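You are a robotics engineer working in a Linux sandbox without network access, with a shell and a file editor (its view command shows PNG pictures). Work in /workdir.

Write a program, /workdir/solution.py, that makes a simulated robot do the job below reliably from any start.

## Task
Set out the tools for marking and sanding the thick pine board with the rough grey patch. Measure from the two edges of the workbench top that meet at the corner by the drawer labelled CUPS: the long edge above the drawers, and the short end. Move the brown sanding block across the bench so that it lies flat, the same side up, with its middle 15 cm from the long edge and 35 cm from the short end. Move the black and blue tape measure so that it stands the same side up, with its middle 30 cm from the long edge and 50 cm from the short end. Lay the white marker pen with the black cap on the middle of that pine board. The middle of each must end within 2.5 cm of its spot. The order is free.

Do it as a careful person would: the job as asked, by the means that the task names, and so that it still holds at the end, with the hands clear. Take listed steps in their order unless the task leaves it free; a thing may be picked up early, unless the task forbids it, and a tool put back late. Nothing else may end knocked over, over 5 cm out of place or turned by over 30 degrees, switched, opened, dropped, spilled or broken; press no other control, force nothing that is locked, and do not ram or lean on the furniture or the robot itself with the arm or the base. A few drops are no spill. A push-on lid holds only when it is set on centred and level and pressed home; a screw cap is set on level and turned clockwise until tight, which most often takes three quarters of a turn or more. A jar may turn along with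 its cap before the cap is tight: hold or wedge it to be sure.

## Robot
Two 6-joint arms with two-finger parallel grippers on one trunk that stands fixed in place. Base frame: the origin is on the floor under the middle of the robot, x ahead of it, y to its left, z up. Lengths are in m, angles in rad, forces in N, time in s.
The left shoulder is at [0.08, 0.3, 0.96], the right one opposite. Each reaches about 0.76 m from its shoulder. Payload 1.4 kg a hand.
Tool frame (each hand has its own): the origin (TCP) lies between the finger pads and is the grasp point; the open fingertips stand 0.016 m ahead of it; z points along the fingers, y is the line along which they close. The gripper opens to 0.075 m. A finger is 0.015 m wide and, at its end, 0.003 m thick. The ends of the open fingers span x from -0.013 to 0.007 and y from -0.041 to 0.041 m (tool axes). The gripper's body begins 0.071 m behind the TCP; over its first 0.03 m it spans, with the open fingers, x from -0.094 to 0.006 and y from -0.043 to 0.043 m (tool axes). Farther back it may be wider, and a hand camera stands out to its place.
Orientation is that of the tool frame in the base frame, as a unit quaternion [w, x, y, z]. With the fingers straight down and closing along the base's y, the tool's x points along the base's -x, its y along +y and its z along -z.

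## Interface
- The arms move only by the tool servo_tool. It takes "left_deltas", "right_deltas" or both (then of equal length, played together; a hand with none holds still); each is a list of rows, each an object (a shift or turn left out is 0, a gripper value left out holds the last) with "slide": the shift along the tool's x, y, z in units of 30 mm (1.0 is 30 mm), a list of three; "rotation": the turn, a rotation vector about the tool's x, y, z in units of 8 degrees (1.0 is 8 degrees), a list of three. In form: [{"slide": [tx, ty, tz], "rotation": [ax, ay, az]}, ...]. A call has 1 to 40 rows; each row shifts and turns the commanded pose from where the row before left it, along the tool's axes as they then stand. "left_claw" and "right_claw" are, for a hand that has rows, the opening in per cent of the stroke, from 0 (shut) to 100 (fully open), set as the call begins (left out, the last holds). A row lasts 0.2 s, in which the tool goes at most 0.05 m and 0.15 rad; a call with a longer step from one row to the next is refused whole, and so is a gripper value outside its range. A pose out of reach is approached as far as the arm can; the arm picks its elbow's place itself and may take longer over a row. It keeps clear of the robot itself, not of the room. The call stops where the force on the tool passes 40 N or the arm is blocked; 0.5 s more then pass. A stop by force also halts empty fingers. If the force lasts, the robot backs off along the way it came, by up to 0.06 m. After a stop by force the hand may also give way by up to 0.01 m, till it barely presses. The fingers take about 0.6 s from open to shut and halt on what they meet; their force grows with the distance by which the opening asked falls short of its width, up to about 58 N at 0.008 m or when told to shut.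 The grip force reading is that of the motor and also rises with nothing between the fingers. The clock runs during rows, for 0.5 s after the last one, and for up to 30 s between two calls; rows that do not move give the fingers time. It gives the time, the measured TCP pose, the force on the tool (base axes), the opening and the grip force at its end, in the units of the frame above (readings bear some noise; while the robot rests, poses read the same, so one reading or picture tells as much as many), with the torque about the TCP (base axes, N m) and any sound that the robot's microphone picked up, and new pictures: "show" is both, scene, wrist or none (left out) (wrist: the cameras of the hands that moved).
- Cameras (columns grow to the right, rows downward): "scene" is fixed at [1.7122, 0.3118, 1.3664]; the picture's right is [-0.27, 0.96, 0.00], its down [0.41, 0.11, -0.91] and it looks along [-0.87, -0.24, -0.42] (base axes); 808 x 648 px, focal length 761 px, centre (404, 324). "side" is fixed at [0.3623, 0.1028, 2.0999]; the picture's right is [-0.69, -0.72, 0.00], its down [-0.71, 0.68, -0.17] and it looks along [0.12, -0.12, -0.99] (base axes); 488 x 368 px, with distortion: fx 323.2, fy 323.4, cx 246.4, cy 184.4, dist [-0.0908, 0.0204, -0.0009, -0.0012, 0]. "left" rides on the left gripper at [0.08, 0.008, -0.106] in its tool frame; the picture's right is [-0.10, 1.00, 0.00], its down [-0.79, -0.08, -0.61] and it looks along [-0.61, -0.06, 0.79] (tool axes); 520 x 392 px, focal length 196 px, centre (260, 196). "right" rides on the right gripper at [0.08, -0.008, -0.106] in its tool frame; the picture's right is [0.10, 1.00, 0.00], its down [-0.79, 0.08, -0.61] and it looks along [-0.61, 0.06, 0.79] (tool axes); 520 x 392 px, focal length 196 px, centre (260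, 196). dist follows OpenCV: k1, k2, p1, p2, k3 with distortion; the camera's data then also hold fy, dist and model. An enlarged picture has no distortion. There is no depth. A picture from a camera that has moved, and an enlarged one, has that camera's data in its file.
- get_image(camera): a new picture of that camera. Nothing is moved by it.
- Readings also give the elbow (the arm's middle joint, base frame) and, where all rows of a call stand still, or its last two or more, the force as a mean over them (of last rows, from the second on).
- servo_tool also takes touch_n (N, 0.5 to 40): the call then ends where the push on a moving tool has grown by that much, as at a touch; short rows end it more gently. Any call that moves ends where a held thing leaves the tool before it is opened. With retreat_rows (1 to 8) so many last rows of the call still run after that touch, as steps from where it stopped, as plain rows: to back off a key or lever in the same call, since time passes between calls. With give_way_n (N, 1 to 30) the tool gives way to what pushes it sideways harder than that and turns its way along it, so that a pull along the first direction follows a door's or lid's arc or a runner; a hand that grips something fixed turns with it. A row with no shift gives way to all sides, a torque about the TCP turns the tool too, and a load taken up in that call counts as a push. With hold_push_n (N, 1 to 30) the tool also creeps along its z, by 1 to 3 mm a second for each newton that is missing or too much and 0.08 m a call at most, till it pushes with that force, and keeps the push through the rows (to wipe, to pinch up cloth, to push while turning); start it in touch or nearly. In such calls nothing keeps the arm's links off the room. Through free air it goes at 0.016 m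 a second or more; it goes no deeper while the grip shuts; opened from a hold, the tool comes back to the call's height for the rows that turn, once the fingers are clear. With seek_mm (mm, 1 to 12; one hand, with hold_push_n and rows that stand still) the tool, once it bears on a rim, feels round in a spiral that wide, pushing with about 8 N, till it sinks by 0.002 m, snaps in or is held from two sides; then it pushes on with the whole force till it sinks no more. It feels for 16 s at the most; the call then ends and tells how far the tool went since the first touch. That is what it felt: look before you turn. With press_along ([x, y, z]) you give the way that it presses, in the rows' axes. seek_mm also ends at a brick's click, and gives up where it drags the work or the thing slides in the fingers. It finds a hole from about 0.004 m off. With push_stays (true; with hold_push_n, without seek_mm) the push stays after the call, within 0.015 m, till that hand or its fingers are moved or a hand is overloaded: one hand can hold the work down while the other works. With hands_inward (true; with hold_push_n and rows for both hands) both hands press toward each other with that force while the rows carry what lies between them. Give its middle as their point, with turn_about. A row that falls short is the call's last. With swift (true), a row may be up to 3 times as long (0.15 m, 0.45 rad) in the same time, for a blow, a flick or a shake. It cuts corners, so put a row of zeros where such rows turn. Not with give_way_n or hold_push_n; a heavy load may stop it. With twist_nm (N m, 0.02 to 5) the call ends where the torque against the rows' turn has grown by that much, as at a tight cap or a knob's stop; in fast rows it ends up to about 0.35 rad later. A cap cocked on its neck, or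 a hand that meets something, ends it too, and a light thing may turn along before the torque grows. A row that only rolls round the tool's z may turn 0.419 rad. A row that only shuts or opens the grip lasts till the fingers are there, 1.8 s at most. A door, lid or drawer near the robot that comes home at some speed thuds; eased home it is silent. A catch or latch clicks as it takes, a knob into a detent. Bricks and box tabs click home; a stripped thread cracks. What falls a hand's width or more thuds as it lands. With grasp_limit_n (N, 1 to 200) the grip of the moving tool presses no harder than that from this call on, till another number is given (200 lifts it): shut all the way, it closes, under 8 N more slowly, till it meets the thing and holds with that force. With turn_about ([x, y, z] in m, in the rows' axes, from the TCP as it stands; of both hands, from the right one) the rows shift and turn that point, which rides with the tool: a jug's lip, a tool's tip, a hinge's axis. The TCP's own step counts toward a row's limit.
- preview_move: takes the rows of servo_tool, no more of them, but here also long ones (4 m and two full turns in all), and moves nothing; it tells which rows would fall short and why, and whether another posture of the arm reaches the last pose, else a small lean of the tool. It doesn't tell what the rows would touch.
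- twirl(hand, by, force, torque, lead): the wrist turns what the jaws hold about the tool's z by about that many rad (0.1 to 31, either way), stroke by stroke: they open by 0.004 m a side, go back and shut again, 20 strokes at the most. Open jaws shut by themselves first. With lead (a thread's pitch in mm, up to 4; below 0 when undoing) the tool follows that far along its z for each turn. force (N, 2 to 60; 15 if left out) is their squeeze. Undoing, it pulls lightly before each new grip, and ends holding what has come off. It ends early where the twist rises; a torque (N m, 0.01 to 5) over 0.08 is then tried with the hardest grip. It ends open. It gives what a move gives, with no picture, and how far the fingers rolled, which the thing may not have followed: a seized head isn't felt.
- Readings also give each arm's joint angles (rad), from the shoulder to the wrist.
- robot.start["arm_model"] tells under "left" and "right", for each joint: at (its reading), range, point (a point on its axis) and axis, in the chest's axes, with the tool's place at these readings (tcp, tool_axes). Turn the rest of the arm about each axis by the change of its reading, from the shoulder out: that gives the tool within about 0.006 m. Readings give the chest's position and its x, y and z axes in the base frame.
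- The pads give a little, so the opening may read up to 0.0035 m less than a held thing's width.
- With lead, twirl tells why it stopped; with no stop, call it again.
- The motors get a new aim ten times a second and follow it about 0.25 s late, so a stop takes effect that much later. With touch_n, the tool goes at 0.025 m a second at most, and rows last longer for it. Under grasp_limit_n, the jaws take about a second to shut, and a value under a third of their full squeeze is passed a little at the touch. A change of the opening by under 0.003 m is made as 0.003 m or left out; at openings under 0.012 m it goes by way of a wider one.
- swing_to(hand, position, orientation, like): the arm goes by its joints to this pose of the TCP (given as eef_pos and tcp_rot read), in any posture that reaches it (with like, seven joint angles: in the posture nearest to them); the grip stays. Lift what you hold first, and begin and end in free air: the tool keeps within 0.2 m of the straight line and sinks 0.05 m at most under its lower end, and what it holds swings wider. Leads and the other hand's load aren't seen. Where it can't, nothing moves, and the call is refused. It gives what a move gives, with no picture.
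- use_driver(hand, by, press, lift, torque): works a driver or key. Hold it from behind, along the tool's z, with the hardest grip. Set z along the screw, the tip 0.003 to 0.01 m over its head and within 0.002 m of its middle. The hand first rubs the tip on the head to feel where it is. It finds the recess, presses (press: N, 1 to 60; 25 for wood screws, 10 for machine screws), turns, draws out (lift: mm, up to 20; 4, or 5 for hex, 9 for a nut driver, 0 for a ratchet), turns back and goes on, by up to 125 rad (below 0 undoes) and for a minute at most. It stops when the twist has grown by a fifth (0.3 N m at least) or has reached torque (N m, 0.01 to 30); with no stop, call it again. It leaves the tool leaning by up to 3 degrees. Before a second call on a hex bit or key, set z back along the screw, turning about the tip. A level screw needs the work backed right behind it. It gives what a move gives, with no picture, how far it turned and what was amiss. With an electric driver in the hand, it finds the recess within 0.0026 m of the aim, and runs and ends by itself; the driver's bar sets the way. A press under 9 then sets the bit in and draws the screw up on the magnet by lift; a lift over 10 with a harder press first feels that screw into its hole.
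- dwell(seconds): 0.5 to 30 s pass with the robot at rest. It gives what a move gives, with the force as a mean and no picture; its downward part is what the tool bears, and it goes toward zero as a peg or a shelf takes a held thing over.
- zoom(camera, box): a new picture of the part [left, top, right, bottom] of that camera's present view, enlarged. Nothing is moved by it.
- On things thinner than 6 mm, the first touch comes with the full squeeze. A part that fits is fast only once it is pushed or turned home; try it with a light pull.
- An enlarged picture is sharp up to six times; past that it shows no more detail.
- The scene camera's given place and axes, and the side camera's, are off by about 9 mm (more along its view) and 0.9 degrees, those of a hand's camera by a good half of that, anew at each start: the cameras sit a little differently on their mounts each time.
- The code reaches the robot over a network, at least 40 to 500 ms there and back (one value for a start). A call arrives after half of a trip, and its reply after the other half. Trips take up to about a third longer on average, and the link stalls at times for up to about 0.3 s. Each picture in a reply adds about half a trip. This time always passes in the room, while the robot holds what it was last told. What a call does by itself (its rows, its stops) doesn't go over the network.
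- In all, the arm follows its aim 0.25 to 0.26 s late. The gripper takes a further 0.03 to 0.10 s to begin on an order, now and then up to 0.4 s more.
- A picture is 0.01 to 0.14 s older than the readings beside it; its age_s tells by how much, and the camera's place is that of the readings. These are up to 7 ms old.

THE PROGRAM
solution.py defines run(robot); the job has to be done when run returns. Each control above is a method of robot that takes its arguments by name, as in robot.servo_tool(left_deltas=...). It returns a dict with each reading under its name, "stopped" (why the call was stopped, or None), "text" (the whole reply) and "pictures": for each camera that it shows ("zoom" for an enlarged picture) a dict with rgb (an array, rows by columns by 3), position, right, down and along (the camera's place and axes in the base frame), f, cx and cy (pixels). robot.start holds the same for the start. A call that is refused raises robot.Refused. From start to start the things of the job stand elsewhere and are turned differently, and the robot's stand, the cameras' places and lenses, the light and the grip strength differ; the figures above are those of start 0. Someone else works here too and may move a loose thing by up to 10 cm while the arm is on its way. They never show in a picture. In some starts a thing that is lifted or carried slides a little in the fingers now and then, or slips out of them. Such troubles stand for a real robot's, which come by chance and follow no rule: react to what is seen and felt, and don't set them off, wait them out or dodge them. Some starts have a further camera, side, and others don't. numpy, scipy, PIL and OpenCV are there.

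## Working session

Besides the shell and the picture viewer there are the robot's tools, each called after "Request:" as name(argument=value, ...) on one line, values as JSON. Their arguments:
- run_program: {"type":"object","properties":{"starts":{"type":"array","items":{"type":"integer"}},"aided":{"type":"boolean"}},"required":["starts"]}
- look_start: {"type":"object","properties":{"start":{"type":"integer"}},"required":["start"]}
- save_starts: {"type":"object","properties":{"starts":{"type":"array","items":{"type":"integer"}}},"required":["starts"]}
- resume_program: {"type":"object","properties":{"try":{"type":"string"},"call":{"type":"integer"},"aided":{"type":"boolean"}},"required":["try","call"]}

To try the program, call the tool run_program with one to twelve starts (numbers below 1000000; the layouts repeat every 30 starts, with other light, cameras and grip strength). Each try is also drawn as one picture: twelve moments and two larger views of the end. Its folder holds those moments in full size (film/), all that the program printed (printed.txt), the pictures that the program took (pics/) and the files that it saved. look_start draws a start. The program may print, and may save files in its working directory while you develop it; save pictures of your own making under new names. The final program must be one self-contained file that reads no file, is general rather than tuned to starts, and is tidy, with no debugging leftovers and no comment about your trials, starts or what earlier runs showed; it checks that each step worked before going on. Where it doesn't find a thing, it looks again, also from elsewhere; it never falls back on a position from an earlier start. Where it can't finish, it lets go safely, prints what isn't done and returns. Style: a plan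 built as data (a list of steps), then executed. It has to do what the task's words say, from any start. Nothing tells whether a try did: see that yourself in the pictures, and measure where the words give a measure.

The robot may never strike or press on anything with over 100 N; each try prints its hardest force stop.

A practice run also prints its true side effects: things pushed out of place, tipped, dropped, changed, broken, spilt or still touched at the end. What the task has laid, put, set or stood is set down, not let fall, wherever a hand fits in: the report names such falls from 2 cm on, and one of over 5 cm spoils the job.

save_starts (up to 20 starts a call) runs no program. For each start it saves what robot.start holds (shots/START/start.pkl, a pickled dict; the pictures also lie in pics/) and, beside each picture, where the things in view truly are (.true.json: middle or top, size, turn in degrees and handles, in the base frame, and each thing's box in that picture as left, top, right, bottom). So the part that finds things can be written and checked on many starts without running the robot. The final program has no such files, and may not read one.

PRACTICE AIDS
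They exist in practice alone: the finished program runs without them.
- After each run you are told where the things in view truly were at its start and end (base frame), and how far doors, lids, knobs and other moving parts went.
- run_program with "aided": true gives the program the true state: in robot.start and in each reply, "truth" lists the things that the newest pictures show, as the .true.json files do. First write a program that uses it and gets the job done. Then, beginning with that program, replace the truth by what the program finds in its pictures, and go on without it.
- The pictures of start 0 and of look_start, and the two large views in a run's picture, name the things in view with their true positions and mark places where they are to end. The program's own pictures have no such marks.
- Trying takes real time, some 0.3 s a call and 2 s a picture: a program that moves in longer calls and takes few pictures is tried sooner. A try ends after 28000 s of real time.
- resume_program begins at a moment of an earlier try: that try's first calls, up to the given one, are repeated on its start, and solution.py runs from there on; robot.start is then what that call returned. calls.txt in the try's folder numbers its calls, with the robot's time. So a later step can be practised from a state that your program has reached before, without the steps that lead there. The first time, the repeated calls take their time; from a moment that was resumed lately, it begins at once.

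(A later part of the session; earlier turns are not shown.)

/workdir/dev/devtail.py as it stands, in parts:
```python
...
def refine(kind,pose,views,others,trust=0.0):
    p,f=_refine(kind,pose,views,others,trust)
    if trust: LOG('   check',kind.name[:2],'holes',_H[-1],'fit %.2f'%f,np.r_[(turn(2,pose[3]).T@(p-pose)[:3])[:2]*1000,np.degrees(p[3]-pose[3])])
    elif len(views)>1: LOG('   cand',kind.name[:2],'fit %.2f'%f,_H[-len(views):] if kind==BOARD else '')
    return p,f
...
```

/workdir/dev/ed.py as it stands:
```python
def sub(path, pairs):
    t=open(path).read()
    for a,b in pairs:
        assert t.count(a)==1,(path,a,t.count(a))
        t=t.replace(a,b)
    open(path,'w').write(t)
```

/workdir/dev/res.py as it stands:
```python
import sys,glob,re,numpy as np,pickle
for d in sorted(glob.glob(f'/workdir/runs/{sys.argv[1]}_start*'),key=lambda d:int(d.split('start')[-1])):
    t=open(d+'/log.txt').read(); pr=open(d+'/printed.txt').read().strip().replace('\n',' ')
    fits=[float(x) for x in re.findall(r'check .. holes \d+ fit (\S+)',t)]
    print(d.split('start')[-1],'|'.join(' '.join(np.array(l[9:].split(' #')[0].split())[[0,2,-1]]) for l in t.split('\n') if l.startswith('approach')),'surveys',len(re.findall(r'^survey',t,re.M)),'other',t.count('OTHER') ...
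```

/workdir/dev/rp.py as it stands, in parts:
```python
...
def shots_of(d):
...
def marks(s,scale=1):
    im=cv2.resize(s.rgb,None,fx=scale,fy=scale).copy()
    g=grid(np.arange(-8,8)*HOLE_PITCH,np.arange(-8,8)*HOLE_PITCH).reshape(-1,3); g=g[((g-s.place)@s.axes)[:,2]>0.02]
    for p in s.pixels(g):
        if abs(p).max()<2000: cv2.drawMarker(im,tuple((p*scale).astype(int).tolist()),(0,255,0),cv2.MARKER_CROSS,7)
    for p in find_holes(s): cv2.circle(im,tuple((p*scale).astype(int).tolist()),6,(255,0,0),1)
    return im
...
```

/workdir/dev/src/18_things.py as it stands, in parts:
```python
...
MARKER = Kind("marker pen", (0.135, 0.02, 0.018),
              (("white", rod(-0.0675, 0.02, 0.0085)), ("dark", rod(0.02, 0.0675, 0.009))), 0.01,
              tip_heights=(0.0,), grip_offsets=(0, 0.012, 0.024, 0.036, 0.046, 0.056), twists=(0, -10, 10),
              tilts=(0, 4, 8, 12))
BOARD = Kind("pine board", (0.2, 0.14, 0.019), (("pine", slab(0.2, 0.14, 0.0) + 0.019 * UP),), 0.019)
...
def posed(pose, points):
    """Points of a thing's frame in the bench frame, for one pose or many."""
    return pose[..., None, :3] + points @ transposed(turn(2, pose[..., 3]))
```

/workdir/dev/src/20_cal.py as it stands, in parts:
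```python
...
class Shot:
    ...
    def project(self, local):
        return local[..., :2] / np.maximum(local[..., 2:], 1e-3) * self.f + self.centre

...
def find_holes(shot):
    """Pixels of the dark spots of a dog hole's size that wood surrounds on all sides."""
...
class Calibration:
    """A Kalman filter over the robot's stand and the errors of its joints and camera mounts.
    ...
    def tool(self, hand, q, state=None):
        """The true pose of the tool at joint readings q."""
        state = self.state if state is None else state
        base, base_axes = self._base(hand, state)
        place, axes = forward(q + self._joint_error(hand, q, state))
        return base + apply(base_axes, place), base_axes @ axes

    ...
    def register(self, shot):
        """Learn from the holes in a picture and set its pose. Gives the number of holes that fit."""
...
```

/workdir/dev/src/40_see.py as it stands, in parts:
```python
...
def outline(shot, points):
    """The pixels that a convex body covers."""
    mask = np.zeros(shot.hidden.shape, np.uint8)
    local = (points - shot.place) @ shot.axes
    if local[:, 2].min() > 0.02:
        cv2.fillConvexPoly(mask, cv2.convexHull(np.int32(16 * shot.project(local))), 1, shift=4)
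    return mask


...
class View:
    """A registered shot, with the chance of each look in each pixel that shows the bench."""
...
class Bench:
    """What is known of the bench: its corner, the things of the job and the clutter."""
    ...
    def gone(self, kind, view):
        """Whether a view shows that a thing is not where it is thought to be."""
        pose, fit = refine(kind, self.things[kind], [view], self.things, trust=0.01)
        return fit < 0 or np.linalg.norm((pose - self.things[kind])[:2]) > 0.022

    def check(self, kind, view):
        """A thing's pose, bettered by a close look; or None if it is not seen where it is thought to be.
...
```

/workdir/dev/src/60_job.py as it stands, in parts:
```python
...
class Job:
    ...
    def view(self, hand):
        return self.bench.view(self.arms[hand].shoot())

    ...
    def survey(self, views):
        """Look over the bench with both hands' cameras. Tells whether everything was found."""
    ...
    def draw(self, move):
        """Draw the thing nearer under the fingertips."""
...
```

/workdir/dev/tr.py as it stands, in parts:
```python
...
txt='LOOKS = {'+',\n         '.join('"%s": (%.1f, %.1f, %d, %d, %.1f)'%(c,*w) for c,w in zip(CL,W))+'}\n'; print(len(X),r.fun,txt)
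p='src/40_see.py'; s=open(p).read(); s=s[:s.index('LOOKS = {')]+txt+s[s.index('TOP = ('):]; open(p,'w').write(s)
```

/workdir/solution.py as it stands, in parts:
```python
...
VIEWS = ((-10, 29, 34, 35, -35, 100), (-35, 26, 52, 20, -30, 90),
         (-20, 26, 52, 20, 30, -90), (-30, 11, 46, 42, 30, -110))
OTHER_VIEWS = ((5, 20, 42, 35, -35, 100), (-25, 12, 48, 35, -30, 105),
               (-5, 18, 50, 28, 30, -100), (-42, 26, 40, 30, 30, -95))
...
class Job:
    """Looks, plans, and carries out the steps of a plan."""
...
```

Request:
run_program(starts=[230,214,240,243,246,247])

```text
start 230: the program ran to its end; ended at 322 s after 140 calls; force stops 0; side effects: none; picture: runs/013_start230/film.png
truly, at the start (base frame, m): marker pen middle [0.361, -0.096, 0.909], turned 0.0 degrees; pine board middle [0.561, -0.186, 0.909], turned -103.0 degrees; tape measure middle [0.582, -0.014, 0.933], turned -90.0 degrees; workbench top [0.9, -0.47, 0.9], turned -90.0 degrees; sanding block middle [0.648, 0.268, 0.915], turned 0.0 degrees; workbench end top [0.8, 0.35, 0.9], turned -90.0 degrees; kitchen scale tare button middle [0.394, 0.385, 0.919], slid to -0.0 (shut 0.0, open 0.002); kitchen scale middle [0.48, 0.44, 0.909], turned -90.0 degrees; cups drawer middle [0.514, 0.234, 0.746], slid to 0.0 (shut 0.0, open 0.33); tools drawer middle [0.514, -0.556, 0.746], slid to 0.0 (shut 0.0, open 0.33); dial middle [0.68, 0.49, 0.948], turned to 0.0 degrees (shut 0.0, open 355.0); kitchen timer middle [0.68, 0.49, 0.917], turned -75.0 degrees
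truly, at the end (base frame, m): marker pen middle [0.561, -0.185, 0.929], turned -1.0 degrees; pine board middle [0.561, -0.186, 0.909], turned -103.0 degrees; tape measure middle [0.615, 0.051, 0.933], turned -60.0 degrees; workbench top [0.9, -0.47, 0.9], turned -90.0 degrees; sanding block middle [0.462, 0.206, 0.915], turned 0.0 degrees; workbench end top [0.8, 0.35, 0.9], turned -90.0 degrees; kitchen scale tare button middle [0.394, 0.385, 0.919], slid to -0.0 (shut 0.0, open 0.002); kitchen scale middle [0.48, 0.44, 0.909], turned -90.0 degrees; tools drawer middle [0.514, -0.556, 0.746], slid to 0.0 (shut 0.0, open 0.33); dial middle [0.68, 0.49, 0.948], turned to 0.0 degrees (shut 0.0, open 355.0); kitchen timer middle [0.68, 0.49, 0.917], turned -75.0 degrees
truly, parts that move: kitchen scale tare button slides from 0 (shut) to 2 (open) mm: -0 at the start, -0 to -0 on the way, -0 at the end; cups drawer slides from 0 (shut) to 330 (open) mm: 0 at the start, 0 to 0 on the way, 0 at the end; tools drawer slides from 0 (shut) to 330 (open) mm: 0 at the start, 0 to 0 on the way, 0 at the end; dial turns from 0 (shut) to 355 (open) degrees: 0 at the start, 0 to 0 on the way, 0 at the end; tape drawer slides from 0 (shut) to 330 (open) mm: 0 at the start, 0 to 0 on the way, 0 at the end
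Looking again: the marker pen is no longer where it was.

start 214: the program ran to its end; ended at 225 s after 114 calls; force stops 0; side effects: none; picture: runs/013_start214/film.png
truly, at the start (base frame, m): marker pen middle [0.502, -0.139, 0.909], turned 0.0 degrees; pine board middle [0.665, -0.284, 0.909], turned -165.0 degrees; tape measure middle [0.452, 0.03, 0.933], turned -90.0 degrees; workbench top [0.9, -0.52, 0.9], turned -90.0 degrees; sanding block middle [0.664, 0.213, 0.915], turned 0.0 degrees; workbench end top [0.8, 0.3, 0.9], turned -90.0 degrees; kitchen scale tare button middle [0.394, 0.335, 0.919], slid to -0.0 (shut 0.0, open 0.002); kitchen scale middle [0.48, 0.39, 0.909], turned -90.0 degrees; cups drawer middle [0.514, 0.184, 0.746], slid to 0.0 (shut 0.0, open 0.33); dial middle [0.68, 0.44, 0.948], turned to 0.0 degrees (shut 0.0, open 355.0); kitchen timer middle [0.68, 0.44, 0.917], turned -75.0 degrees; tools drawer middle [0.514, -0.606, 0.746], slid to 0.0 (shut 0.0, open 0.33)
truly, at the end (base frame, m): marker pen middle [0.668, -0.287, 0.928], turned 0.0 degrees; pine board middle [0.665, -0.284, 0.909], turned -165.0 degrees; tape measure middle [0.614, 0.004, 0.933], turned -44.0 degrees; workbench top [0.9, -0.52, 0.9], turned -90.0 degrees; sanding block middle [0.463, 0.156, 0.915], turned 1.0 degrees; workbench end top [0.8, 0.3, 0.9], turned -90.0 degrees; kitchen scale tare button middle [0.394, 0.335, 0.919], slid to -0.0 (shut 0.0, open 0.002); kitchen scale middle [0.48, 0.39, 0.909], turned -90.0 degrees; dial middle [0.68, 0.44, 0.948], turned to 0.0 degrees (shut 0.0, open 355.0); tools drawer middle [0.514, -0.606, 0.746], slid to 0.0 (shut 0.0, open 0.33); kitchen timer middle [0.68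, 0.44, 0.917], turned -75.0 degrees
truly, parts that move: kitchen scale tare button slides from 0 (shut) to 2 (open) mm: -0 at the start, -0 to -0 on the way, -0 at the end; cups drawer slides from 0 (shut) to 330 (open) mm: 0 at the start, 0 to 0 on the way, 0 at the end; dial turns from 0 (shut) to 355 (open) degrees: 0 at the start, 0 to 0 on the way, 0 at the end; tools drawer slides from 0 (shut) to 330 (open) mm: 0 at the start, 0 to 0 on the way, 0 at the end; tape drawer slides from 0 (shut) to 330 (open) mm: 0 at the start, 0 to 0 on the way, 0 at the end

start 240: the program ran to its end; ended at 238 s after 115 calls; force stops 0; side effects: none; picture: runs/013_start240/film.png
truly, at the start (base frame, m): marker pen middle [0.377, -0.264, 0.909], turned 0.0 degrees; pine board middle [0.641, -0.332, 0.909], turned -124.0 degrees; tape measure middle [0.474, 0.034, 0.933], turned -90.0 degrees; workbench top [0.9, -0.52, 0.9], turned -90.0 degrees; sanding block middle [0.534, 0.125, 0.915], turned 0.0 degrees; workbench end top [0.8, 0.3, 0.9], turned -90.0 degrees; kitchen scale tare button middle [0.394, 0.335, 0.919], slid to -0.0 (shut 0.0, open 0.002); kitchen scale middle [0.48, 0.39, 0.909], turned -90.0 degrees; cups drawer middle [0.514, 0.184, 0.746], slid to 0.0 (shut 0.0, open 0.33); dial middle [0.68, 0.44, 0.948], turned to 0.0 degrees (shut 0.0, open 355.0); kitchen timer middle [0.68, 0.44, 0.917], turned -75.0 degrees; tools drawer middle [0.514, -0.606, 0.746], slid to 0.0 (shut 0.0, open 0.33)
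truly, at the end (base frame, m): marker pen middle [0.647, -0.334, 0.928], turned 0.0 degrees; pine board middle [0.641, -0.332, 0.909], turned -124.0 degrees; tape measure middle [0.611, 0.011, 0.933], turned -120.0 degrees; workbench top [0.9, -0.52, 0.9], turned -90.0 degrees; sanding block middle [0.465, 0.155, 0.915], turned 0.0 degrees; workbench end top [0.8, 0.3, 0.9], turned -90.0 degrees; kitchen scale tare button middle [0.394, 0.335, 0.919], slid to -0.0 (shut 0.0, open 0.002); kitchen scale middle [0.48, 0.39, 0.909], turned -90.0 degrees; dial middle [0.68, 0.44, 0.948], turned to 0.0 degrees (shut 0.0, open 355.0); kitchen timer middle [0.68, 0.44, 0.917], turned -75.0 degrees; tools drawer middle [0.514, -0.606, 0.746], slid to 0.0 (shut 0.0, open 0.33)
truly, parts that move: kitchen scale tare button slides from 0 (shut) to 2 (open) mm: -0 at the start, -0 to -0 on the way, -0 at the end; cups drawer slides from 0 (shut) to 330 (open) mm: 0 at the start, 0 to 0 on the way, 0 at the end; dial turns from 0 (shut) to 355 (open) degrees: 0 at the start, 0 to 0 on the way, 0 at the end; tools drawer slides from 0 (shut) to 330 (open) mm: 0 at the start, 0 to 0 on the way, 0 at the end; tape drawer slides from 0 (shut) to 330 (open) mm: 0 at the start, 0 to 0 on the way, 0 at the end

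start 243: the program ran to its end; ended at 280 s after 135 calls; force stops 0; side effects: none; picture: runs/013_start243/film.png
truly, at the start (base frame, m): marker pen middle [0.506, -0.231, 0.909], turned 0.0 degrees; pine board middle [0.611, -0.367, 0.909], turned -174.0 degrees; tape measure middle [0.472, -0.1, 0.933], turned -90.0 degrees; workbench top [0.9, -0.52, 0.9], turned -90.0 degrees; sanding block middle [0.65, 0.163, 0.915], turned 0.0 degrees; workbench end top [0.8, 0.3, 0.9], turned -90.0 degrees; kitchen scale tare button middle [0.394, 0.335, 0.919], slid to -0.0 (shut 0.0, open 0.002); kitchen scale middle [0.48, 0.39, 0.909], turned -90.0 degrees; cups drawer middle [0.514, 0.184, 0.746], slid to 0.0 (shut 0.0, open 0.33); dial middle [0.68, 0.44, 0.948], turned to 0.0 degrees (shut 0.0, open 355.0); kitchen timer middle [0.68, 0.44, 0.917], turned -75.0 degrees; tools drawer middle [0.514, -0.606, 0.746], slid to 0.0 (shut 0.0, open 0.33)
truly, at the end (base frame, m): marker pen middle [0.613, -0.37, 0.928], turned 0.0 degrees; pine board middle [0.611, -0.367, 0.909], turned -174.0 degrees; tape measure middle [0.614, 0.002, 0.933], turned -59.0 degrees; workbench top [0.9, -0.52, 0.9], turned -90.0 degrees; sanding block middle [0.463, 0.155, 0.915], turned 0.0 degrees; workbench end top [0.8, 0.3, 0.9], turned -90.0 degrees; kitchen scale tare button middle [0.394, 0.335, 0.919], slid to -0.0 (shut 0.0, open 0.002); kitchen scale middle [0.48, 0.39, 0.909], turned -90.0 degrees; dial middle [0.68, 0.44, 0.948], turned to 0.0 degrees (shut 0.0, open 355.0); kitchen timer middle [0.68, 0.44, 0.917], turned -75.0 degrees; tools drawer middle [0.514, -0.606, 0.746], slid to 0.0 (shut 0.0, open 0.33)
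truly, parts that move: kitchen scale tare button slides from 0 (shut) to 2 (open) mm: -0 at the start, -0 to -0 on the way, -0 at the end; cups drawer slides from 0 (shut) to 330 (open) mm: 0 at the start, 0 to 0 on the way, 0 at the end; dial turns from 0 (shut) to 355 (open) degrees: 0 at the start, 0 to 0 on the way, 0 at the end; tools drawer slides from 0 (shut) to 330 (open) mm: 0 at the start, 0 to 0 on the way, 0 at the end; tape drawer slides from 0 (shut) to 330 (open) mm: 0 at the start, 0 to 0 on the way, 0 at the end
Looking again: the sanding block is no longer where it was.

start 246: the program ran to its end; ended at 294 s after 145 calls; force stops 0; side effects: none; picture: runs/013_start246/film.png
truly, at the start (base frame, m): marker pen middle [0.459, -0.202, 0.909], turned 0.0 degrees; pine board middle [0.686, -0.132, 0.909], turned 168.0 degrees; tape measure middle [0.491, 0.187, 0.933], turned -90.0 degrees; workbench top [0.95, -0.42, 0.9], turned -90.0 degrees; sanding block middle [0.6, 0.232, 0.915], turned 0.0 degrees; workbench end top [0.85, 0.4, 0.9], turned -90.0 degrees; kitchen scale tare button middle [0.444, 0.435, 0.919], slid to -0.0 (shut 0.0, open 0.002); cups drawer middle [0.564, 0.284, 0.746], slid to 0.0 (shut 0.0, open 0.33); kitchen scale middle [0.53, 0.49, 0.909], turned -90.0 degrees; tape drawer middle [0.564, -0.111, 0.746], slid to 0.0 (shut 0.0, open 0.33); tools drawer middle [0.564, -0.506, 0.746], slid to 0.0 (shut 0.0, open 0.33)
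truly, at the end (base frame, m): marker pen middle [0.687, -0.133, 0.928], turned 15.0 degrees; pine board middle [0.686, -0.132, 0.909], turned 168.0 degrees; tape measure middle [0.662, 0.103, 0.933], turned -16.0 degrees; workbench top [0.95, -0.42, 0.9], turned -90.0 degrees; sanding block middle [0.514, 0.257, 0.915], turned 1.0 degrees; workbench end top [0.85, 0.4, 0.9], turned -90.0 degrees; kitchen scale tare button middle [0.444, 0.435, 0.919], slid to -0.0 (shut 0.0, open 0.002); kitchen scale middle [0.53, 0.49, 0.909], turned -90.0 degrees; tools drawer middle [0.564, -0.506, 0.746], slid to 0.0 (shut 0.0, open 0.33)
truly, parts that move: kitchen scale tare button slides from 0 (shut) to 2 (open) mm: -0 at the start, -0 to -0 on the way, -0 at the end; cups drawer slides from 0 (shut) to 330 (open) mm: 0 at the start, 0 to 0 on the way, 0 at the end; tape drawer slides from 0 (shut) to 330 (open) mm: 0 at the start, 0 to 0 on the way, 0 at the end; tools drawer slides from 0 (shut) to 330 (open) mm: 0 at the start, 0 to 0 on the way, 0 at the end; dial turns from 0 (shut) to 355 (open) degrees: 0 at the start, 0 to 0 on the way, 0 at the end
Looking again: the sanding block is no longer where it was.

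start 247: the program ran to its end; ended at 230 s after 116 calls; force stops 0; side effects: none; picture: runs/013_start247/film.png
truly, at the start (base frame, m): marker pen middle [0.42, -0.059, 0.909], turned 0.0 degrees; pine board middle [0.628, -0.249, 0.909], turned -149.0 degrees; tape measure middle [0.45, 0.04, 0.933], turned -90.0 degrees; workbench top [0.9, -0.47, 0.9], turned -90.0 degrees; sanding block middle [0.713, 0.206, 0.915], turned 0.0 degrees; workbench end top [0.8, 0.35, 0.9], turned -90.0 degrees; kitchen scale middle [0.48, 0.44, 0.909], turned -90.0 degrees; cups drawer middle [0.514, 0.234, 0.746], slid to 0.0 (shut 0.0, open 0.33); tools drawer middle [0.514, -0.556, 0.746], slid to 0.0 (shut 0.0, open 0.33); dial middle [0.68, 0.49, 0.948], turned to 0.0 degrees (shut 0.0, open 355.0); kitchen timer middle [0.68, 0.49, 0.917], turned -75.0 degrees
truly, at the end (base frame, m): marker pen middle [0.631, -0.253, 0.928], turned 0.0 degrees; pine board middle [0.628, -0.251, 0.909], turned -149.0 degrees; tape measure middle [0.613, 0.052, 0.933], turned -61.0 degrees; workbench top [0.9, -0.47, 0.9], turned -90.0 degrees; sanding block middle [0.468, 0.205, 0.915], turned 2.0 degrees; workbench end top [0.8, 0.35, 0.9], turned -90.0 degrees; kitchen scale tare button middle [0.394, 0.385, 0.919], slid to -0.0 (shut 0.0, open 0.002); kitchen scale middle [0.48, 0.44, 0.909], turned -90.0 degrees; dial middle [0.68, 0.49, 0.948], turned to 0.0 degrees (shut 0.0, open 355.0); tools drawer middle [0.514, -0.556, 0.746], slid to 0.0 (shut 0.0, open 0.33); kitchen timer middle [0.68, 0.49, 0.917], turned -75.0 degrees
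truly, parts that move: cups drawer slides from 0 (shut) to 330 (open) mm: 0 at the start, 0 to 0 on the way, 0 at the end; tools drawer slides from 0 (shut) to 330 (open) mm: 0 at the start, 0 to 0 on the way, 0 at the end; dial turns from 0 (shut) to 355 (open) degrees: 0 at the start, 0 to 0 on the way, 0 at the end; kitchen scale tare button slides from 0 (shut) to 2 (open) mm: -0 at the start, -0 to -0 on the way, -0 at the end; tape drawer slides from 0 (shut) to 330 (open) mm: 0 at the start, 0 to 0 on the way, 0 at the end
```

```bash
cd /workdir/dev; python res.py 013; cat > e6.py <<'E'
from rp import *
rng=np.random.default_rng(1); ims=[]
for d in sorted(glob.glob(sys.argv[1])):
    start,ev=shots_of(d); cal=Calibration(start); b=Bench(cal); first=True
    for tag,k,s,i in ev:
        if tag=='survey':
            if first or any(e[0]=='set_down' and e[3]>i for e in ev): b.survey(s)
            first=False
        elif tag=='set_down':
            cal.register(s); p,ax=cal.tool(s.hand,s.joints); true=b.things[BOARD].copy()
            b.things[MARKER]=np.r_[true[:2],0.035,np.arctan2(ax[1,2],ax[0,2])]
            v=View(s,b.corner,b.things); q,f=refine(BOARD,true,[v],b.things,trust=0.01); o=[d[-3:],'fit %.2f shift %.0f |'%(f,1000*np.linalg.norm((q-true)[:2]))]
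            im=s.rgb.copy(); draw(im,s,MARKER,b.things[MARKER]); cs,_=cv2.findContours(outline(s,posed(true,BOARD.shape)),0,1); cv2.drawContours(im,cs,-1,(255,0,0),1); ims.append(im[:240])
            for r in (0.04,0.07,0.1):
                g=''
                for a in np.arange(8)*np.pi/4:
                    b.things[BOARD]=true+[r*np.cos(a),r*np.sin(a),0,0]; v=View(s,b.corner,b.things); g+='X' if b.gone(BOARD,v) else '.'
                o.append(g)
            b.things[BOARD]=true; print(*o)
        else: cal.register(s)
cv2.imwrite('/tmp/a.png',np.vstack([np.hstack(ims[j:j+2]) for j in range(0,min(len(ims)//2*2,6),2)])[...,::-1])
E
python e6.py '../runs/013_start*'; cat > /tmp/t.py <<'E'
import sys; sys.path.insert(0,'/workdir/dev')
from rp import *
start,ev=shots_of('../runs/012_start230'); cal=Calibration(start); b=Bench(cal)
for tag,k,s,i in ev[:19]:
    if tag=='survey': b.survey(s); print(i,*[kk.name[:2]+str(np.r_[(p[:2]-b.corner)*1000,p[2]*1000].round()) for kk,p in b.things.items()])
    elif k==MARKER and i>100:
        v=b.view(s); p,f=refine(k,b.things[k],[v],b.things,trust=0.01); print('  ',i,tag,f,(p-b.things[k])[:2]*1000,b.check(k,v) is not None)
    else: cal.register(s)
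E
python /tmp/t.py
```

```text
214 ta L51 h16L|sa L48 h16L|ma L45 h35R surveys 2 other 0 !! 0 fit [0.0, 0.66] 
230 ta L54 h16L|sa L39 h16L|ma L27 h35R|ma L27 h35R surveys 3 other 0 !! 0 fit [-0.98, 0.0] the marker pen is no longer where it was.
240 ta L54 h16R|sa L24 h16L|ma L36 h35R surveys 2 other 0 !! 0 fit [0.72, 0.73] 
243 ta L54 h16L|sa L45 h16L|sa L36 h16L|ma L30 h35R surveys 3 other 0 !! 0 fit [0.0, 0.0] the sanding block is no longer where it was.
246 ta L51 h16L|sa L30 h16L|sa L42 h16L|ma L48 h35R surveys 3 other 0 !! 0 fit [-0.25, 0.0] the sanding block is no longer where it was.
247 ta L51 h16L|sa L48 h16L|ma L39 h35R surveys 2 other 0 !! 0 fit [0.0, 0.57] 
214 fit 0.00 shift 0 | ........ XX.....X XX.....X
230 fit 0.68 shift 2 | XX.XXXXX XX....XX XXX...XX
240 fit 0.72 shift 1 | XXX...XX XXX....X XXX...XX
243 fit 0.75 shift 1 | .XX...X. XXX...XX XXX...XX
246 fit 0.00 shift 0 | XXX....X XXX....X XXX....X
247 fit 0.00 shift 0 | .X...... XX.....X XX.....X
3 pi[ 252. -742.    0.] ta[ 272. -570.    0.] sa[ 339. -288.    0.] ma[  51. -651.    0.]
100 pi[ 165. -784.    0.] ta[ 310. -502.    0.] sa[ 151. -350.    0.] ma[ 263. -746.    9.]
   118 approach 0.6862042272939651 [15.   1.1] True
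124 pi[ 165. -784.    0.] ta[ 310. -504.    0.] sa[ 151. -350.    0.] ma[ 256. -749.    9.]
   142 approach 0.516472151986909 [21.2  3.7] True
148 pi[ 165. -784.    0.] ta[ 311. -503.    0.] sa[ 151. -351.    0.] ma[ 257. -750.    9.]
   166 approach 0.07918461381584546 [-2.8 -1.4] False
172 pi[ 165. -784.    0.] ta[ 311. -504.    0.] sa[ 151. -351.    0.] ma[ 256. -749.    9.]
   190 approach 0.5758863036277402 [21.8  2.6] False
   194 approach 0.5623645258254171 [26.1  1.1] False
```

View /tmp/a.png

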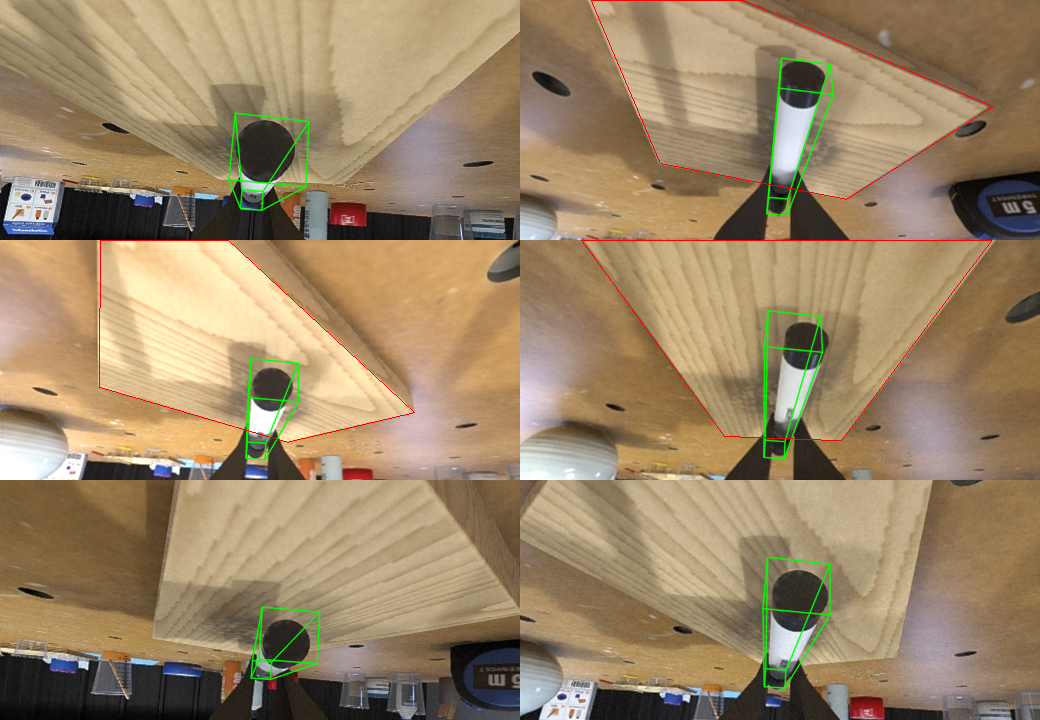

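```bash
cd /workdir/dev; python - <<'E'
from ed import sub
sub('src/40_see.py',[
('''    """The pixels that a convex body covers."""
    mask = np.zeros(shot.hidden.shape, np.uint8)
    local = (points - shot.place) @ shot.axes
    if local[:, 2].min() > 0.02:
        cv2.fillConvexPoly(mask, cv2.convexHull(np.int32(16 * shot.project(local))), 1, shift=4)
    return mask
''','''    """The pixels that a convex body covers. What lies behind the camera, or nearly, is cut off."""
    mask = np.zeros(shot.hidden.shape, np.uint8)
    local, nearest = (points - shot.place) @ shot.axes, 0.02
    ahead, behind = local[local[:, 2] > nearest], local[local[:, 2] <= nearest, None]
    if len(ahead):
        cuts = behind + (ahead - behind) * (nearest - behind[..., 2:]) / (ahead - behind)[..., 2:]
        pixels = shot.project(np.vstack([ahead, *cuts]))
        cv2.fillConvexPoly(mask, cv2.convexHull(np.int32(16 * pixels)), 1, shift=4)
    return mask
''')])
E
python e6.py '../runs/013_start*'
```

```text
214 fit 0.68 shift 0 | ..XX.... XXXX..XX XXXXXXXX
230 fit 0.68 shift 2 | XX.XXXXX XX.X..XX XXXXX.XX
240 fit 0.72 shift 1 | XXXXXXXX XXXXX.XX XXXXX.XX
243 fit 0.75 shift 1 | .XXX..X. XXXX.XXX XXXX.XXX
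246 fit 0.83 shift 4 | XXX..XXX XXXX.XXX XXXXXXXX
247 fit 0.71 shift 1 | .XXX.... XXXXX..X XXXXXXXX
```

```bash
cd /workdir/dev; for s in 214 230 240 243 246 247; do grep -A4 "^glance" ../runs/013_start$s/log.txt | grep check | awk '{printf "%s:%s(%s,%s) ",$2,$6,$7,$8}'; echo; done; cat src/*.py devtail.py > ../solution.py
```

```text
pi:0.81([-0.5,-1.5) ta:0.89([6.5,3.5) sa:0.93([,0.) ma:0.92([0.,0.) pi:0.87([,0.) ta:0.87([,4.) sa:0.89([2.,1.5) ma:0.96([,0.) 
pi:0.77([-0.5,-1.5) ta:0.88([8.,3.5) sa:0.00([0.,0.) ma:0.93([,2.) pi:0.84([-2.5,2.5) ta:0.85([8.,2.) sa:0.93([,2.5) ma:0.95([1.,0.) 
pi:0.73([-4.,-0.5) ta:0.87([,6.5) sa:0.92([,0.5) ma:0.94([,2.) pi:0.75([-3.5,-1.5) ta:0.85([,6.) sa:0.91([5.5,2.5) ma:0.93([4.,1.) 
pi:0.85([-3.,-2.) ta:0.89([7.,3.5) sa:0.88([1.,0.5) ma:0.88([,0.) pi:0.00([0.,0.) ta:0.82([0.,0.5) sa:0.90([2.,0.5) ma:0.00([0.,0.) 
pi:0.76([-1.,0.5) ta:0.90([,4.5) sa:0.93([,3.) ma:0.88([-2.,1.) pi:0.79([-0.,-0.5) ta:0.88([-0.,-2.) sa:0.84([2.5,2.) ma:0.00([0.,0.) 
pi:0.67([,0.5) ta:0.89([5.5,3.5) sa:0.95([,4.) ma:0.94([,0.) pi:0.80([-3.5,-1.) ta:0.85([,7.) sa:0.82([,6.5) ma:0.92([,0.) 
```

```bash
cd /workdir/dev; cat > force.py <<'E'

_V,_O=VIEWS,OTHER_VIEWS
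_survey=Job.survey
def _s(job,views): return _survey(job,_O)
Job.survey=_s
_gone=Bench.gone; _once=[]
def _g(b,kind,view):
    if kind==BOARD and _R[0].tag[0]=='set_down' and not _once: _once.append(1); return True
    return _gone(b,kind,view)
Bench.gone=_g
E
cat src/*.py devtail.py force.py > ../solution.py
```

```text
(no output)
```

Request:
run_program(starts=[268,249,265,256])

```text
start 268: the program ran to its end; ended at 569 s after 259 calls; force stops 0; side effects: none; picture: runs/014_start268/film.png
truly, at the start (base frame, m): marker pen middle [0.473, -0.173, 0.909], turned 0.0 degrees; pine board middle [0.736, -0.022, 0.909], turned 107.0 degrees; tape measure middle [0.558, 0.152, 0.933], turned -90.0 degrees; workbench top [1.0, -0.37, 0.9], turned -90.0 degrees; sanding block middle [0.833, 0.297, 0.915], turned 0.0 degrees; workbench end top [0.9, 0.45, 0.9], turned -90.0 degrees; kitchen scale tare button middle [0.494, 0.485, 0.919], slid to -0.0 (shut 0.0, open 0.002); cups drawer middle [0.614, 0.334, 0.746], slid to 0.0 (shut 0.0, open 0.33); kitchen scale middle [0.58, 0.54, 0.909], turned -90.0 degrees; tools drawer middle [0.614, -0.456, 0.746], slid to 0.0 (shut 0.0, open 0.33); tape drawer middle [0.614, -0.061, 0.746], slid to 0.0 (shut 0.0, open 0.33)
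truly, at the end (base frame, m): marker pen middle [0.736, -0.019, 0.927], turned 15.0 degrees; pine board middle [0.736, -0.022, 0.909], turned 107.0 degrees; tape measure middle [0.712, 0.153, 0.933], turned -15.0 degrees; workbench top [1.0, -0.37, 0.9], turned -90.0 degrees; sanding block middle [0.57, 0.306, 0.915], turned 1.0 degrees; workbench end top [0.9, 0.45, 0.9], turned -90.0 degrees; kitchen scale middle [0.58, 0.54, 0.909], turned -90.0 degrees
truly, parts that move: kitchen scale tare button slides from 0 (shut) to 2 (open) mm: -0 at the start, -0 to -0 on the way, -0 at the end; cups drawer slides from 0 (shut) to 330 (open) mm: 0 at the start, 0 to 0 on the way, 0 at the end; tools drawer slides from 0 (shut) to 330 (open) mm: 0 at the start, 0 to 0 on the way, 0 at the end; tape drawer slides from 0 (shut) to 330 (open) mm: 0 at the start, 0 to 0 on the way, 0 at the end; dial turns from 0 (shut) to 355 (open) degrees: 0 at the start, 0 to 0 on the way, 0 at the end
Looking again: the pine board is no longer where it was.
Looking again: the marker pen is not in the fingers.
Looking again: the marker pen is not in the fingers.

start 249: the program ran to its end; ended at 265 s after 106 calls; force stops 0; side effects: none; picture: runs/014_start249/film.png
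truly, at the start (base frame, m): marker pen middle [0.465, -0.169, 0.909], turned 0.0 degrees; pine board middle [0.72, -0.316, 0.909], turned -74.0 degrees; tape measure middle [0.499, -0.043, 0.933], turned -90.0 degrees; workbench top [0.95, -0.62, 0.9], turned -90.0 degrees; sanding block middle [0.762, 0.007, 0.915], turned 0.0 degrees; workbench end top [0.85, 0.2, 0.9], turned -90.0 degrees; kitchen scale tare button middle [0.444, 0.235, 0.919], slid to -0.0 (shut 0.0, open 0.002); kitchen scale middle [0.53, 0.29, 0.909], turned -90.0 degrees; tape drawer middle [0.564, -0.311, 0.746], slid to 0.0 (shut 0.0, open 0.33); cups drawer middle [0.564, 0.084, 0.746], slid to 0.0 (shut 0.0, open 0.33); kitchen timer middle [0.73, 0.34, 0.917], turned -75.0 degrees; dial middle [0.73, 0.34, 0.948], turned to 0.0 degrees (shut 0.0, open 355.0)
truly, at the end (base frame, m): marker pen middle [0.468, -0.166, 0.909], turned 0.0 degrees; pine board middle [0.72, -0.316, 0.909], turned -74.0 degrees; tape measure middle [0.499, -0.043, 0.933], turned -90.0 degrees; workbench top [0.95, -0.62, 0.9], turned -90.0 degrees; sanding block middle [0.762, 0.007, 0.915], turned 0.0 degrees; workbench end top [0.85, 0.2, 0.9], turned -90.0 degrees; kitchen scale tare button middle [0.444, 0.235, 0.919], slid to -0.0 (shut 0.0, open 0.002); kitchen scale middle [0.53, 0.29, 0.909], turned -90.0 degrees
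truly, parts that move: kitchen scale tare button slides from 0 (shut) to 2 (open) mm: -0 at the start, -0 to -0 on the way, -0 at the end; tape drawer slides from 0 (shut) to 330 (open) mm: 0 at the start, 0 to 0 on the way, 0 at the end; cups drawer slides from 0 (shut) to 330 (open) mm: 0 at the start, 0 to 0 on the way, 0 at the end; dial turns from 0 (shut) to 355 (open) degrees: 0 at the start, 0 to 0 on the way, 0 at the end
Looking again: the pine board is no longer where it was.
Not done: the tape measure is not in its place.
Not done: the sanding block is not in its place.
Not done: the marker pen is not in its place.

start 265: the program ran to its end; ended at 398 s after 193 calls; force stops 0; side effects: none; picture: runs/014_start265/film.png
truly, at the start (base frame, m): marker pen middle [0.417, 0.015, 0.909], turned 0.0 degrees; pine board middle [0.429, -0.142, 0.909], turned -136.0 degrees; tape measure middle [0.442, 0.195, 0.933], turned -90.0 degrees; workbench top [0.9, -0.42, 0.9], turned -90.0 degrees; sanding block middle [0.557, 0.214, 0.915], turned 0.0 degrees; workbench end top [0.8, 0.4, 0.9], turned -90.0 degrees; kitchen scale tare button middle [0.394, 0.435, 0.919], slid to -0.0 (shut 0.0, open 0.002); kitchen scale middle [0.48, 0.49, 0.909], turned -90.0 degrees; cups drawer middle [0.514, 0.284, 0.746], slid to 0.0 (shut 0.0, open 0.33); tools drawer middle [0.514, -0.506, 0.746], slid to 0.0 (shut 0.0, open 0.33)
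truly, at the end (base frame, m): marker pen middle [0.431, -0.142, 0.928], turned 0.0 degrees; pine board middle [0.429, -0.142, 0.909], turned -136.0 degrees; tape measure middle [0.612, 0.103, 0.933], turned -46.0 degrees; workbench top [0.9, -0.42, 0.9], turned -90.0 degrees; sanding block middle [0.464, 0.257, 0.915], turned 1.0 degrees; workbench end top [0.8, 0.4, 0.9], turned -90.0 degrees; kitchen scale middle [0.48, 0.49, 0.909], turned -90.0 degrees; tools drawer middle [0.514, -0.506, 0.746], slid to 0.0 (shut 0.0, open 0.33); dial middle [0.68, 0.54, 0.948], turned to 0.0 degrees (shut 0.0, open 355.0); kitchen timer middle [0.68, 0.54, 0.917], turned -75.0 degrees
truly, parts that move: kitchen scale tare button slides from 0 (shut) to 2 (open) mm: -0 at the start, -0 to -0 on the way, -0 at the end; cups drawer slides from 0 (shut) to 330 (open) mm: 0 at the start, 0 to 0 on the way, 0 at the end; tools drawer slides from 0 (shut) to 330 (open) mm: 0 at the start, 0 to 0 on the way, 0 at the end; dial turns from 0 (shut) to 355 (open) degrees: 0 at the start, 0 to 0 on the way, 0 at the end
Looking again: the pine board is no longer where it was.
Looking again: the marker pen is no longer where it was.

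start 256: the program ran to its end; ended at 437 s after 187 calls; force stops 0; side effects: none; picture: runs/014_start256/film.png
truly, at the start (base frame, m): marker pen middle [0.378, -0.144, 0.909], turned 0.0 degrees; pine board middle [0.715, -0.248, 0.909], turned 107.0 degrees; tape measure middle [0.455, -0.058, 0.933], turned -90.0 degrees; workbench top [0.9, -0.57, 0.9], turned -90.0 degrees; sanding block middle [0.73, 0.104, 0.915], turned 0.0 degrees; workbench end top [0.8, 0.25, 0.9], turned -90.0 degrees; kitchen scale tare button middle [0.394, 0.285, 0.919], slid to -0.0 (shut 0.0, open 0.002); kitchen scale middle [0.48, 0.34, 0.909], turned -90.0 degrees; cups drawer middle [0.514, 0.134, 0.746], slid to 0.0 (shut 0.0, open 0.33); dial middle [0.68, 0.39, 0.948], turned to 0.0 degrees (shut 0.0, open 355.0); kitchen timer middle [0.68, 0.39, 0.917], turned -75.0 degrees; tools drawer middle [0.514, -0.656, 0.746], slid to 0.0 (shut 0.0, open 0.33); tape drawer middle [0.514, -0.261, 0.746], slid to 0.0 (shut 0.0, open 0.33)
truly, at the end (base frame, m): marker pen middle [0.707, -0.245, 0.928], turned 2.0 degrees; pine board middle [0.714, -0.247, 0.909], turned 108.0 degrees; tape measure middle [0.616, -0.038, 0.933], turned -120.0 degrees; workbench top [0.9, -0.57, 0.9], turned -90.0 degrees; sanding block middle [0.47, 0.105, 0.915], turned 1.0 degrees; workbench end top [0.8, 0.25, 0.9], turned -90.0 degrees; kitchen scale tare button middle [0.394, 0.285, 0.919], slid to -0.0 (shut 0.0, open 0.002); kitchen scale middle [0.48, 0.34, 0.909], turned -90.0 degrees; dial middle [0.68, 0.39, 0.948], turned to 0.0 degrees (shut 0.0, open 355.0); kitchen timer middle [0.68, 0.39, 0.917], turned -75.0 degrees
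truly, parts that move: kitchen scale tare button slides from 0 (shut) to 2 (open) mm: -0 at the start, -0 to -0 on the way, -0 at the end; cups drawer slides from 0 (shut) to 330 (open) mm: 0 at the start, 0 to 0 on the way, 0 at the end; dial turns from 0 (shut) to 355 (open) degrees: 0 at the start, 0 to 0 on the way, 0 at the end; tools drawer slides from 0 (shut) to 330 (open) mm: 0 at the start, 0 to 0 on the way, 0 at the end; tape drawer slides from 0 (shut) to 330 (open) mm: 0 at the start, 0 to 0 on the way, 0 at the end
Looking again: the pine board is no longer where it was.
```

```bash
cd /workdir/dev; grep -e found -e "cand pi" ../runs/014_start249/log.txt | cut -c1-140; echo; grep -e found -e "cand pi"  ../runs/014_start268/log.txt | cut -c1-140; grep -v -e cand -e "check [pts]" ../runs/014_start268/log.txt | cut -c1-140 | awk '/^let_go/{n++} n>=1 && n<3' | grep -v "^survey" | head -64
```

```text
   found False
   cand pi fit 0.63 [0, 11, 12, 7, 15, 13, 0]
   found True pi[ 360. -722.    0.  107.] ta[ 140. -450.    0.   90.] sa[ 402. -399.    0.    1.] ma[ 104. -574.    0.    0.]
   found False
   found False

   cand pi fit 0.75 [13, 13, 11, 16, 12, 12, 13, 13]
   found True pi[ 326. -677.    0.  107.] ta[ 149. -504.    0.   90.] sa[ 426. -359.    0.   -2.] ma[  60. -826.    0.   -1.]
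   cand pi fit 0.74 [13, 14, 12, 16, 10, 11, 13, 13]
   found True pi[ 326. -677.    0.  107.] ta[ 304. -505.    0.  -18.] sa[ 160. -350.    0.    2.] ma[  64. -826.    0.   -2.]
   cand pi fit 0.74 [13, 14, 12, 15, 11, 10, 13, 12]
   found True pi[ 326. -677.    0.  107.] ta[ 304. -504.    0.  -18.] sa[ 161. -350.    0.    2.] ma[  59. -829.    0.   -4.]
   cand pi fit 0.74 [12, 14, 12, 16, 11, 10, 13, 13]
   found True pi[ 325. -676.    0.  107.] ta[ 303. -504.    0.  -19.] sa[ 160. -350.    0.    0.] ma[ 101. -807.    0.   -9.]
   cand pi fit 0.60 [13, 14, 12, 16, 11, 11, 12, 12]
   found True pi[ 327. -677.    0.  107.] ta[ 304. -505.    0.  -19.] sa[ 161. -351.    0.    1.] ma[ 321. -676.   19.   15.]
let_go
     #120 err [-2.4 -0.2  3.5] [ 0.   0.1 -0. ] z 26.0 trail [ 0.5 -0.  -0.7] F [0.7 0.  2.1] open 15.7
     #121 err [1.9 0.2 3.4] [ 0.4 -0.6 -0.2] z 15.9 trail [-1.4 -0.2 -4.4] F [-1.5  0.6  3.5] open 15.7
     #122 err [4.2 1.7 7.2] [ 0.7 -1.3 -0.2] z 15.7 trail [-3.6 -1.7 -8.4] F [ 0.  -0.1  3.2] open 15.7
     #123 err [-2.2 -1.1  1.1] [ 0.  -0.1 -0.1] z 16.8 trail [-1.4 -0.7  1.2] F [ 2.3  1.6 -1. ] open 15.7
     grip 75.0 0N z 17.5
     #125 err [ 1.3 -0.  -4.4] [-0.4  0.6 -0.1] z 67.7 trail [-1.5 -0.1  4.5] F [ 2.3  0.6 -1.1] open 75.0
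     grip 75.0 0N z 67.7
     #127 err [-1.8  0.4 -0.4] [-0.4  0.5  0.2] z 124.6 trail [ 0.3 -0.6  4.9] F [-0.3 -1.6 -2.5] open 75.0
   found True pi[ 326. -677.    0.  107.] ta[ 304. -505.    0.  -18.] sa[ 160. -350.    0.    2.] ma[  64. -826.    0.   -2.]
approach ma c6.5 L51 o56 z15 y-2>15 h35R #147
   check ma holes 2 fit 0.98 [-12.    0.    0.4]
     #150 err [-0.1  1.4 -2.6] [-0.   0.4 -0. ] z 65.6 trail [-2.1 -0.2  0. ] F [ 2.9 -0.6  0.6] open 75.0
     #151 err [-3.2  0.2  2.3] [ 0.5 -0.  -0.5] z 43.7 trail [ 1.  -0.5 -2.4] F [-1.1  0.9  1.6] open 75.0
   check ma holes 0 fit 0.96 [-13.5  -2.5  -0.4]
take  #153
     #153 err [-3.7 -2.3 -5.3] [-0.3  0.6 -0.2] z 17.4 trail [4.5 1.8 3. ] F [-3.6 -0.8 -1.3] open 75.0
     #154 err [1.3 0.4 1.9] [-0.   0.2 -0.1] z 14.6 trail [3.  1.3 1. ] F [-4.3 -0.9  0.4] open 75.0
     #155 err [3.8 1.9 6. ] [ 0.2 -0.3 -0.2] z 14.7 trail [ 0.6 -0.2 -3.3] F [-2.2 -0.3  2.3] open 75.0
     #156 err [3.  1.3 0.1] [ 0.1 -0.  -0.1] z 14.8 trail [1.4 0.3 2.8] F [-1.6  0.  -1.1] open 75.0
     grip 15.6 34N z 15.6
carry  #158
   !! 158 stopped in row 4 (right hand): the held thing left the tool; the commanded pose is now the measured one
     #158 err [-0.5 -2.2 -4.1] [-0.   0.7 -0.3] z 45.8 trail [0. 0. 0.] F [ 0.6 -1.5  0.3] open 0.0
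let_go
     #159 err [2.5 1.3 1.9] [ 0.1 -0.4  0.3] z 70.1 trail [-2.5 -1.3 -2.1] F [3.3 0.8 0.4] open 0.0
     grip 75.0 0N z 69.7
     #161 err [-0.9 -1.7 -6.9] [-0.5  0.8 -0.1] z 118.1 trail [-0.4  0.3  5.3] F [-0.1 -1.2 -4.1] open 75.0
   found True pi[ 326. -677.    0.  107.] ta[ 304. -504.    0.  -18.] sa[ 161. -350.    0.    2.] ma[  59. -829.    0.   -4.]
approach ma c6.5 L48 o56 z15 y-14>15 h35R #181
   check ma holes 2 fit 0.94 [-5.   0.5  1.3]
     #184 err [-0.   1.1 -3.8] [-0.1  0.3 -0.1] z 68.3 trail [ 0.4 -2.5 -0.1] F [1.  2.6 2.2] open 75.0
     #185 err [0.8 0.4 4. ] [ 0.4 -0.3  0.2] z 47.6 trail [-0.5 -2.9 -4.3] F [-1.3  1.1  1.7] open 75.0
     #186 err [-0.4 -0.8  1. ] [ 0.2 -0.2  0.1] z 44.6 trail [ 0.2 -1.9 -3.4] F [-0.7  1.4  2.3] open 75.0
   check ma holes 0 fit 0.95 [-5.5 -2.  -0.8]
take  #188
     #188 err [-3.3 -2.5 -2.7] [-0.1  0.4  0.1] z 20.4 trail [ 3.4  0.6 -0.7] F [-3.6 -0.9  0.2] open 75.0
     #189 err [ 0.7 -0.   1.9] [0.1 0.1 0.1] z 15.1 trail [ 2.5  0.6 -2.7] F [-2.1 -0.5  1.1] open 75.0
     #190 err [1.8 1.  5.2] [ 0.1 -0.2  0.2] z 14.3 trail [ 1.5 -0.5 -6.1] F [-3.3 -0.9  3.5] open 75.0
     #191 err [1.9 1.1 0.5] [ 0.1 -0.2  0.2] z 14.8 trail [ 1.4 -0.6 -1.3] F [-2.5 -0.6 -0.6] open 75.0
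     grip 15.7 32N z 15.5
carry  #193
     #193 err [-0.8 -0.6 -5.6] [-0.   1.   0.2] z 43.6 trail [ 1.1 -0.3  3.6] F [ 3.1  1.1 -0.1] open 15.7
   !! 194 stopped in row 9 (right hand): the held thing left the tool; the commanded pose is now the measured one
     #194 err [-2.1 -0.5 -0.6] [-0.2  0.2  0.1] z 48.6 trail [0. 0. 0.] F [-1.9 -2.1 -1.2] open 0.0
```

```bash
cd /workdir/dev; grep -h "^approach ma" ../runs/0{08,09,10,11,12,13,14}_start*/log.txt | awk '{print $5}' | sort | uniq -c | tr '\n' ' '; echo; grep "^approach ma.* o[45]6" ../runs/0*_start*/log.txt | cut -c9-100; grep -c "left the tool" ../runs/0{08,09,10,11,12,13,14}_start*/log.txt | grep -v ":0" | cut -c9-; cat > /tmp/t.py <<'E'
import sys; sys.path.insert(0,'/workdir/dev')
from rp import *
start,ev=shots_of('../runs/014_start249'); cal=Calibration(start); b=Bench(cal)
s=ev[0][2]; print(b.survey(s),b.fingers_seen); ims=[]
for x in s:
    n=cal.register(x); im=marks(x); ims.append(cv2.resize(im,None,fx=0.62,fy=0.62,interpolation=cv2.INTER_AREA)); print(n,len(find_holes(x)),end=' | ')
cv2.imwrite('/tmp/a.png',np.vstack([np.hstack(ims[j:j+4]) for j in (0,4)])[...,::-1])
E
python /tmp/t.py
```

```text
     42 o0       7 o12      10 o24       4 o36       1 o46       6 o56 
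008_start28/log.txt:approach ma c4.8 L51 o56 z15 y0>15 h39R #112
012_start220/log.txt:approach ma c2.2 L48 o46 z15 y-1>15 h35R #72
012_start238/log.txt:approach ma c4.5 L51 o56 z15 y-3>15 h35R #48
014_start268/log.txt:approach ma c5.4 L48 o56 z15 y-1>15 h35R #99
014_start268/log.txt:approach ma c6.5 L51 o56 z15 y-2>15 h35R #147
014_start268/log.txt:approach ma c6.5 L48 o56 z15 y-14>15 h35R #181
014_start268/log.txt:approach ma c5.4 L48 o56 z15 y-9>15 h35R #217
010_start152/log.txt:1
014_start268/log.txt:2
False {'right', 'left'}
12 13 | 16 17 | 0 2 | 11 11 | 13 15 | 8 8 | 15 15 | 13 19 | 
```

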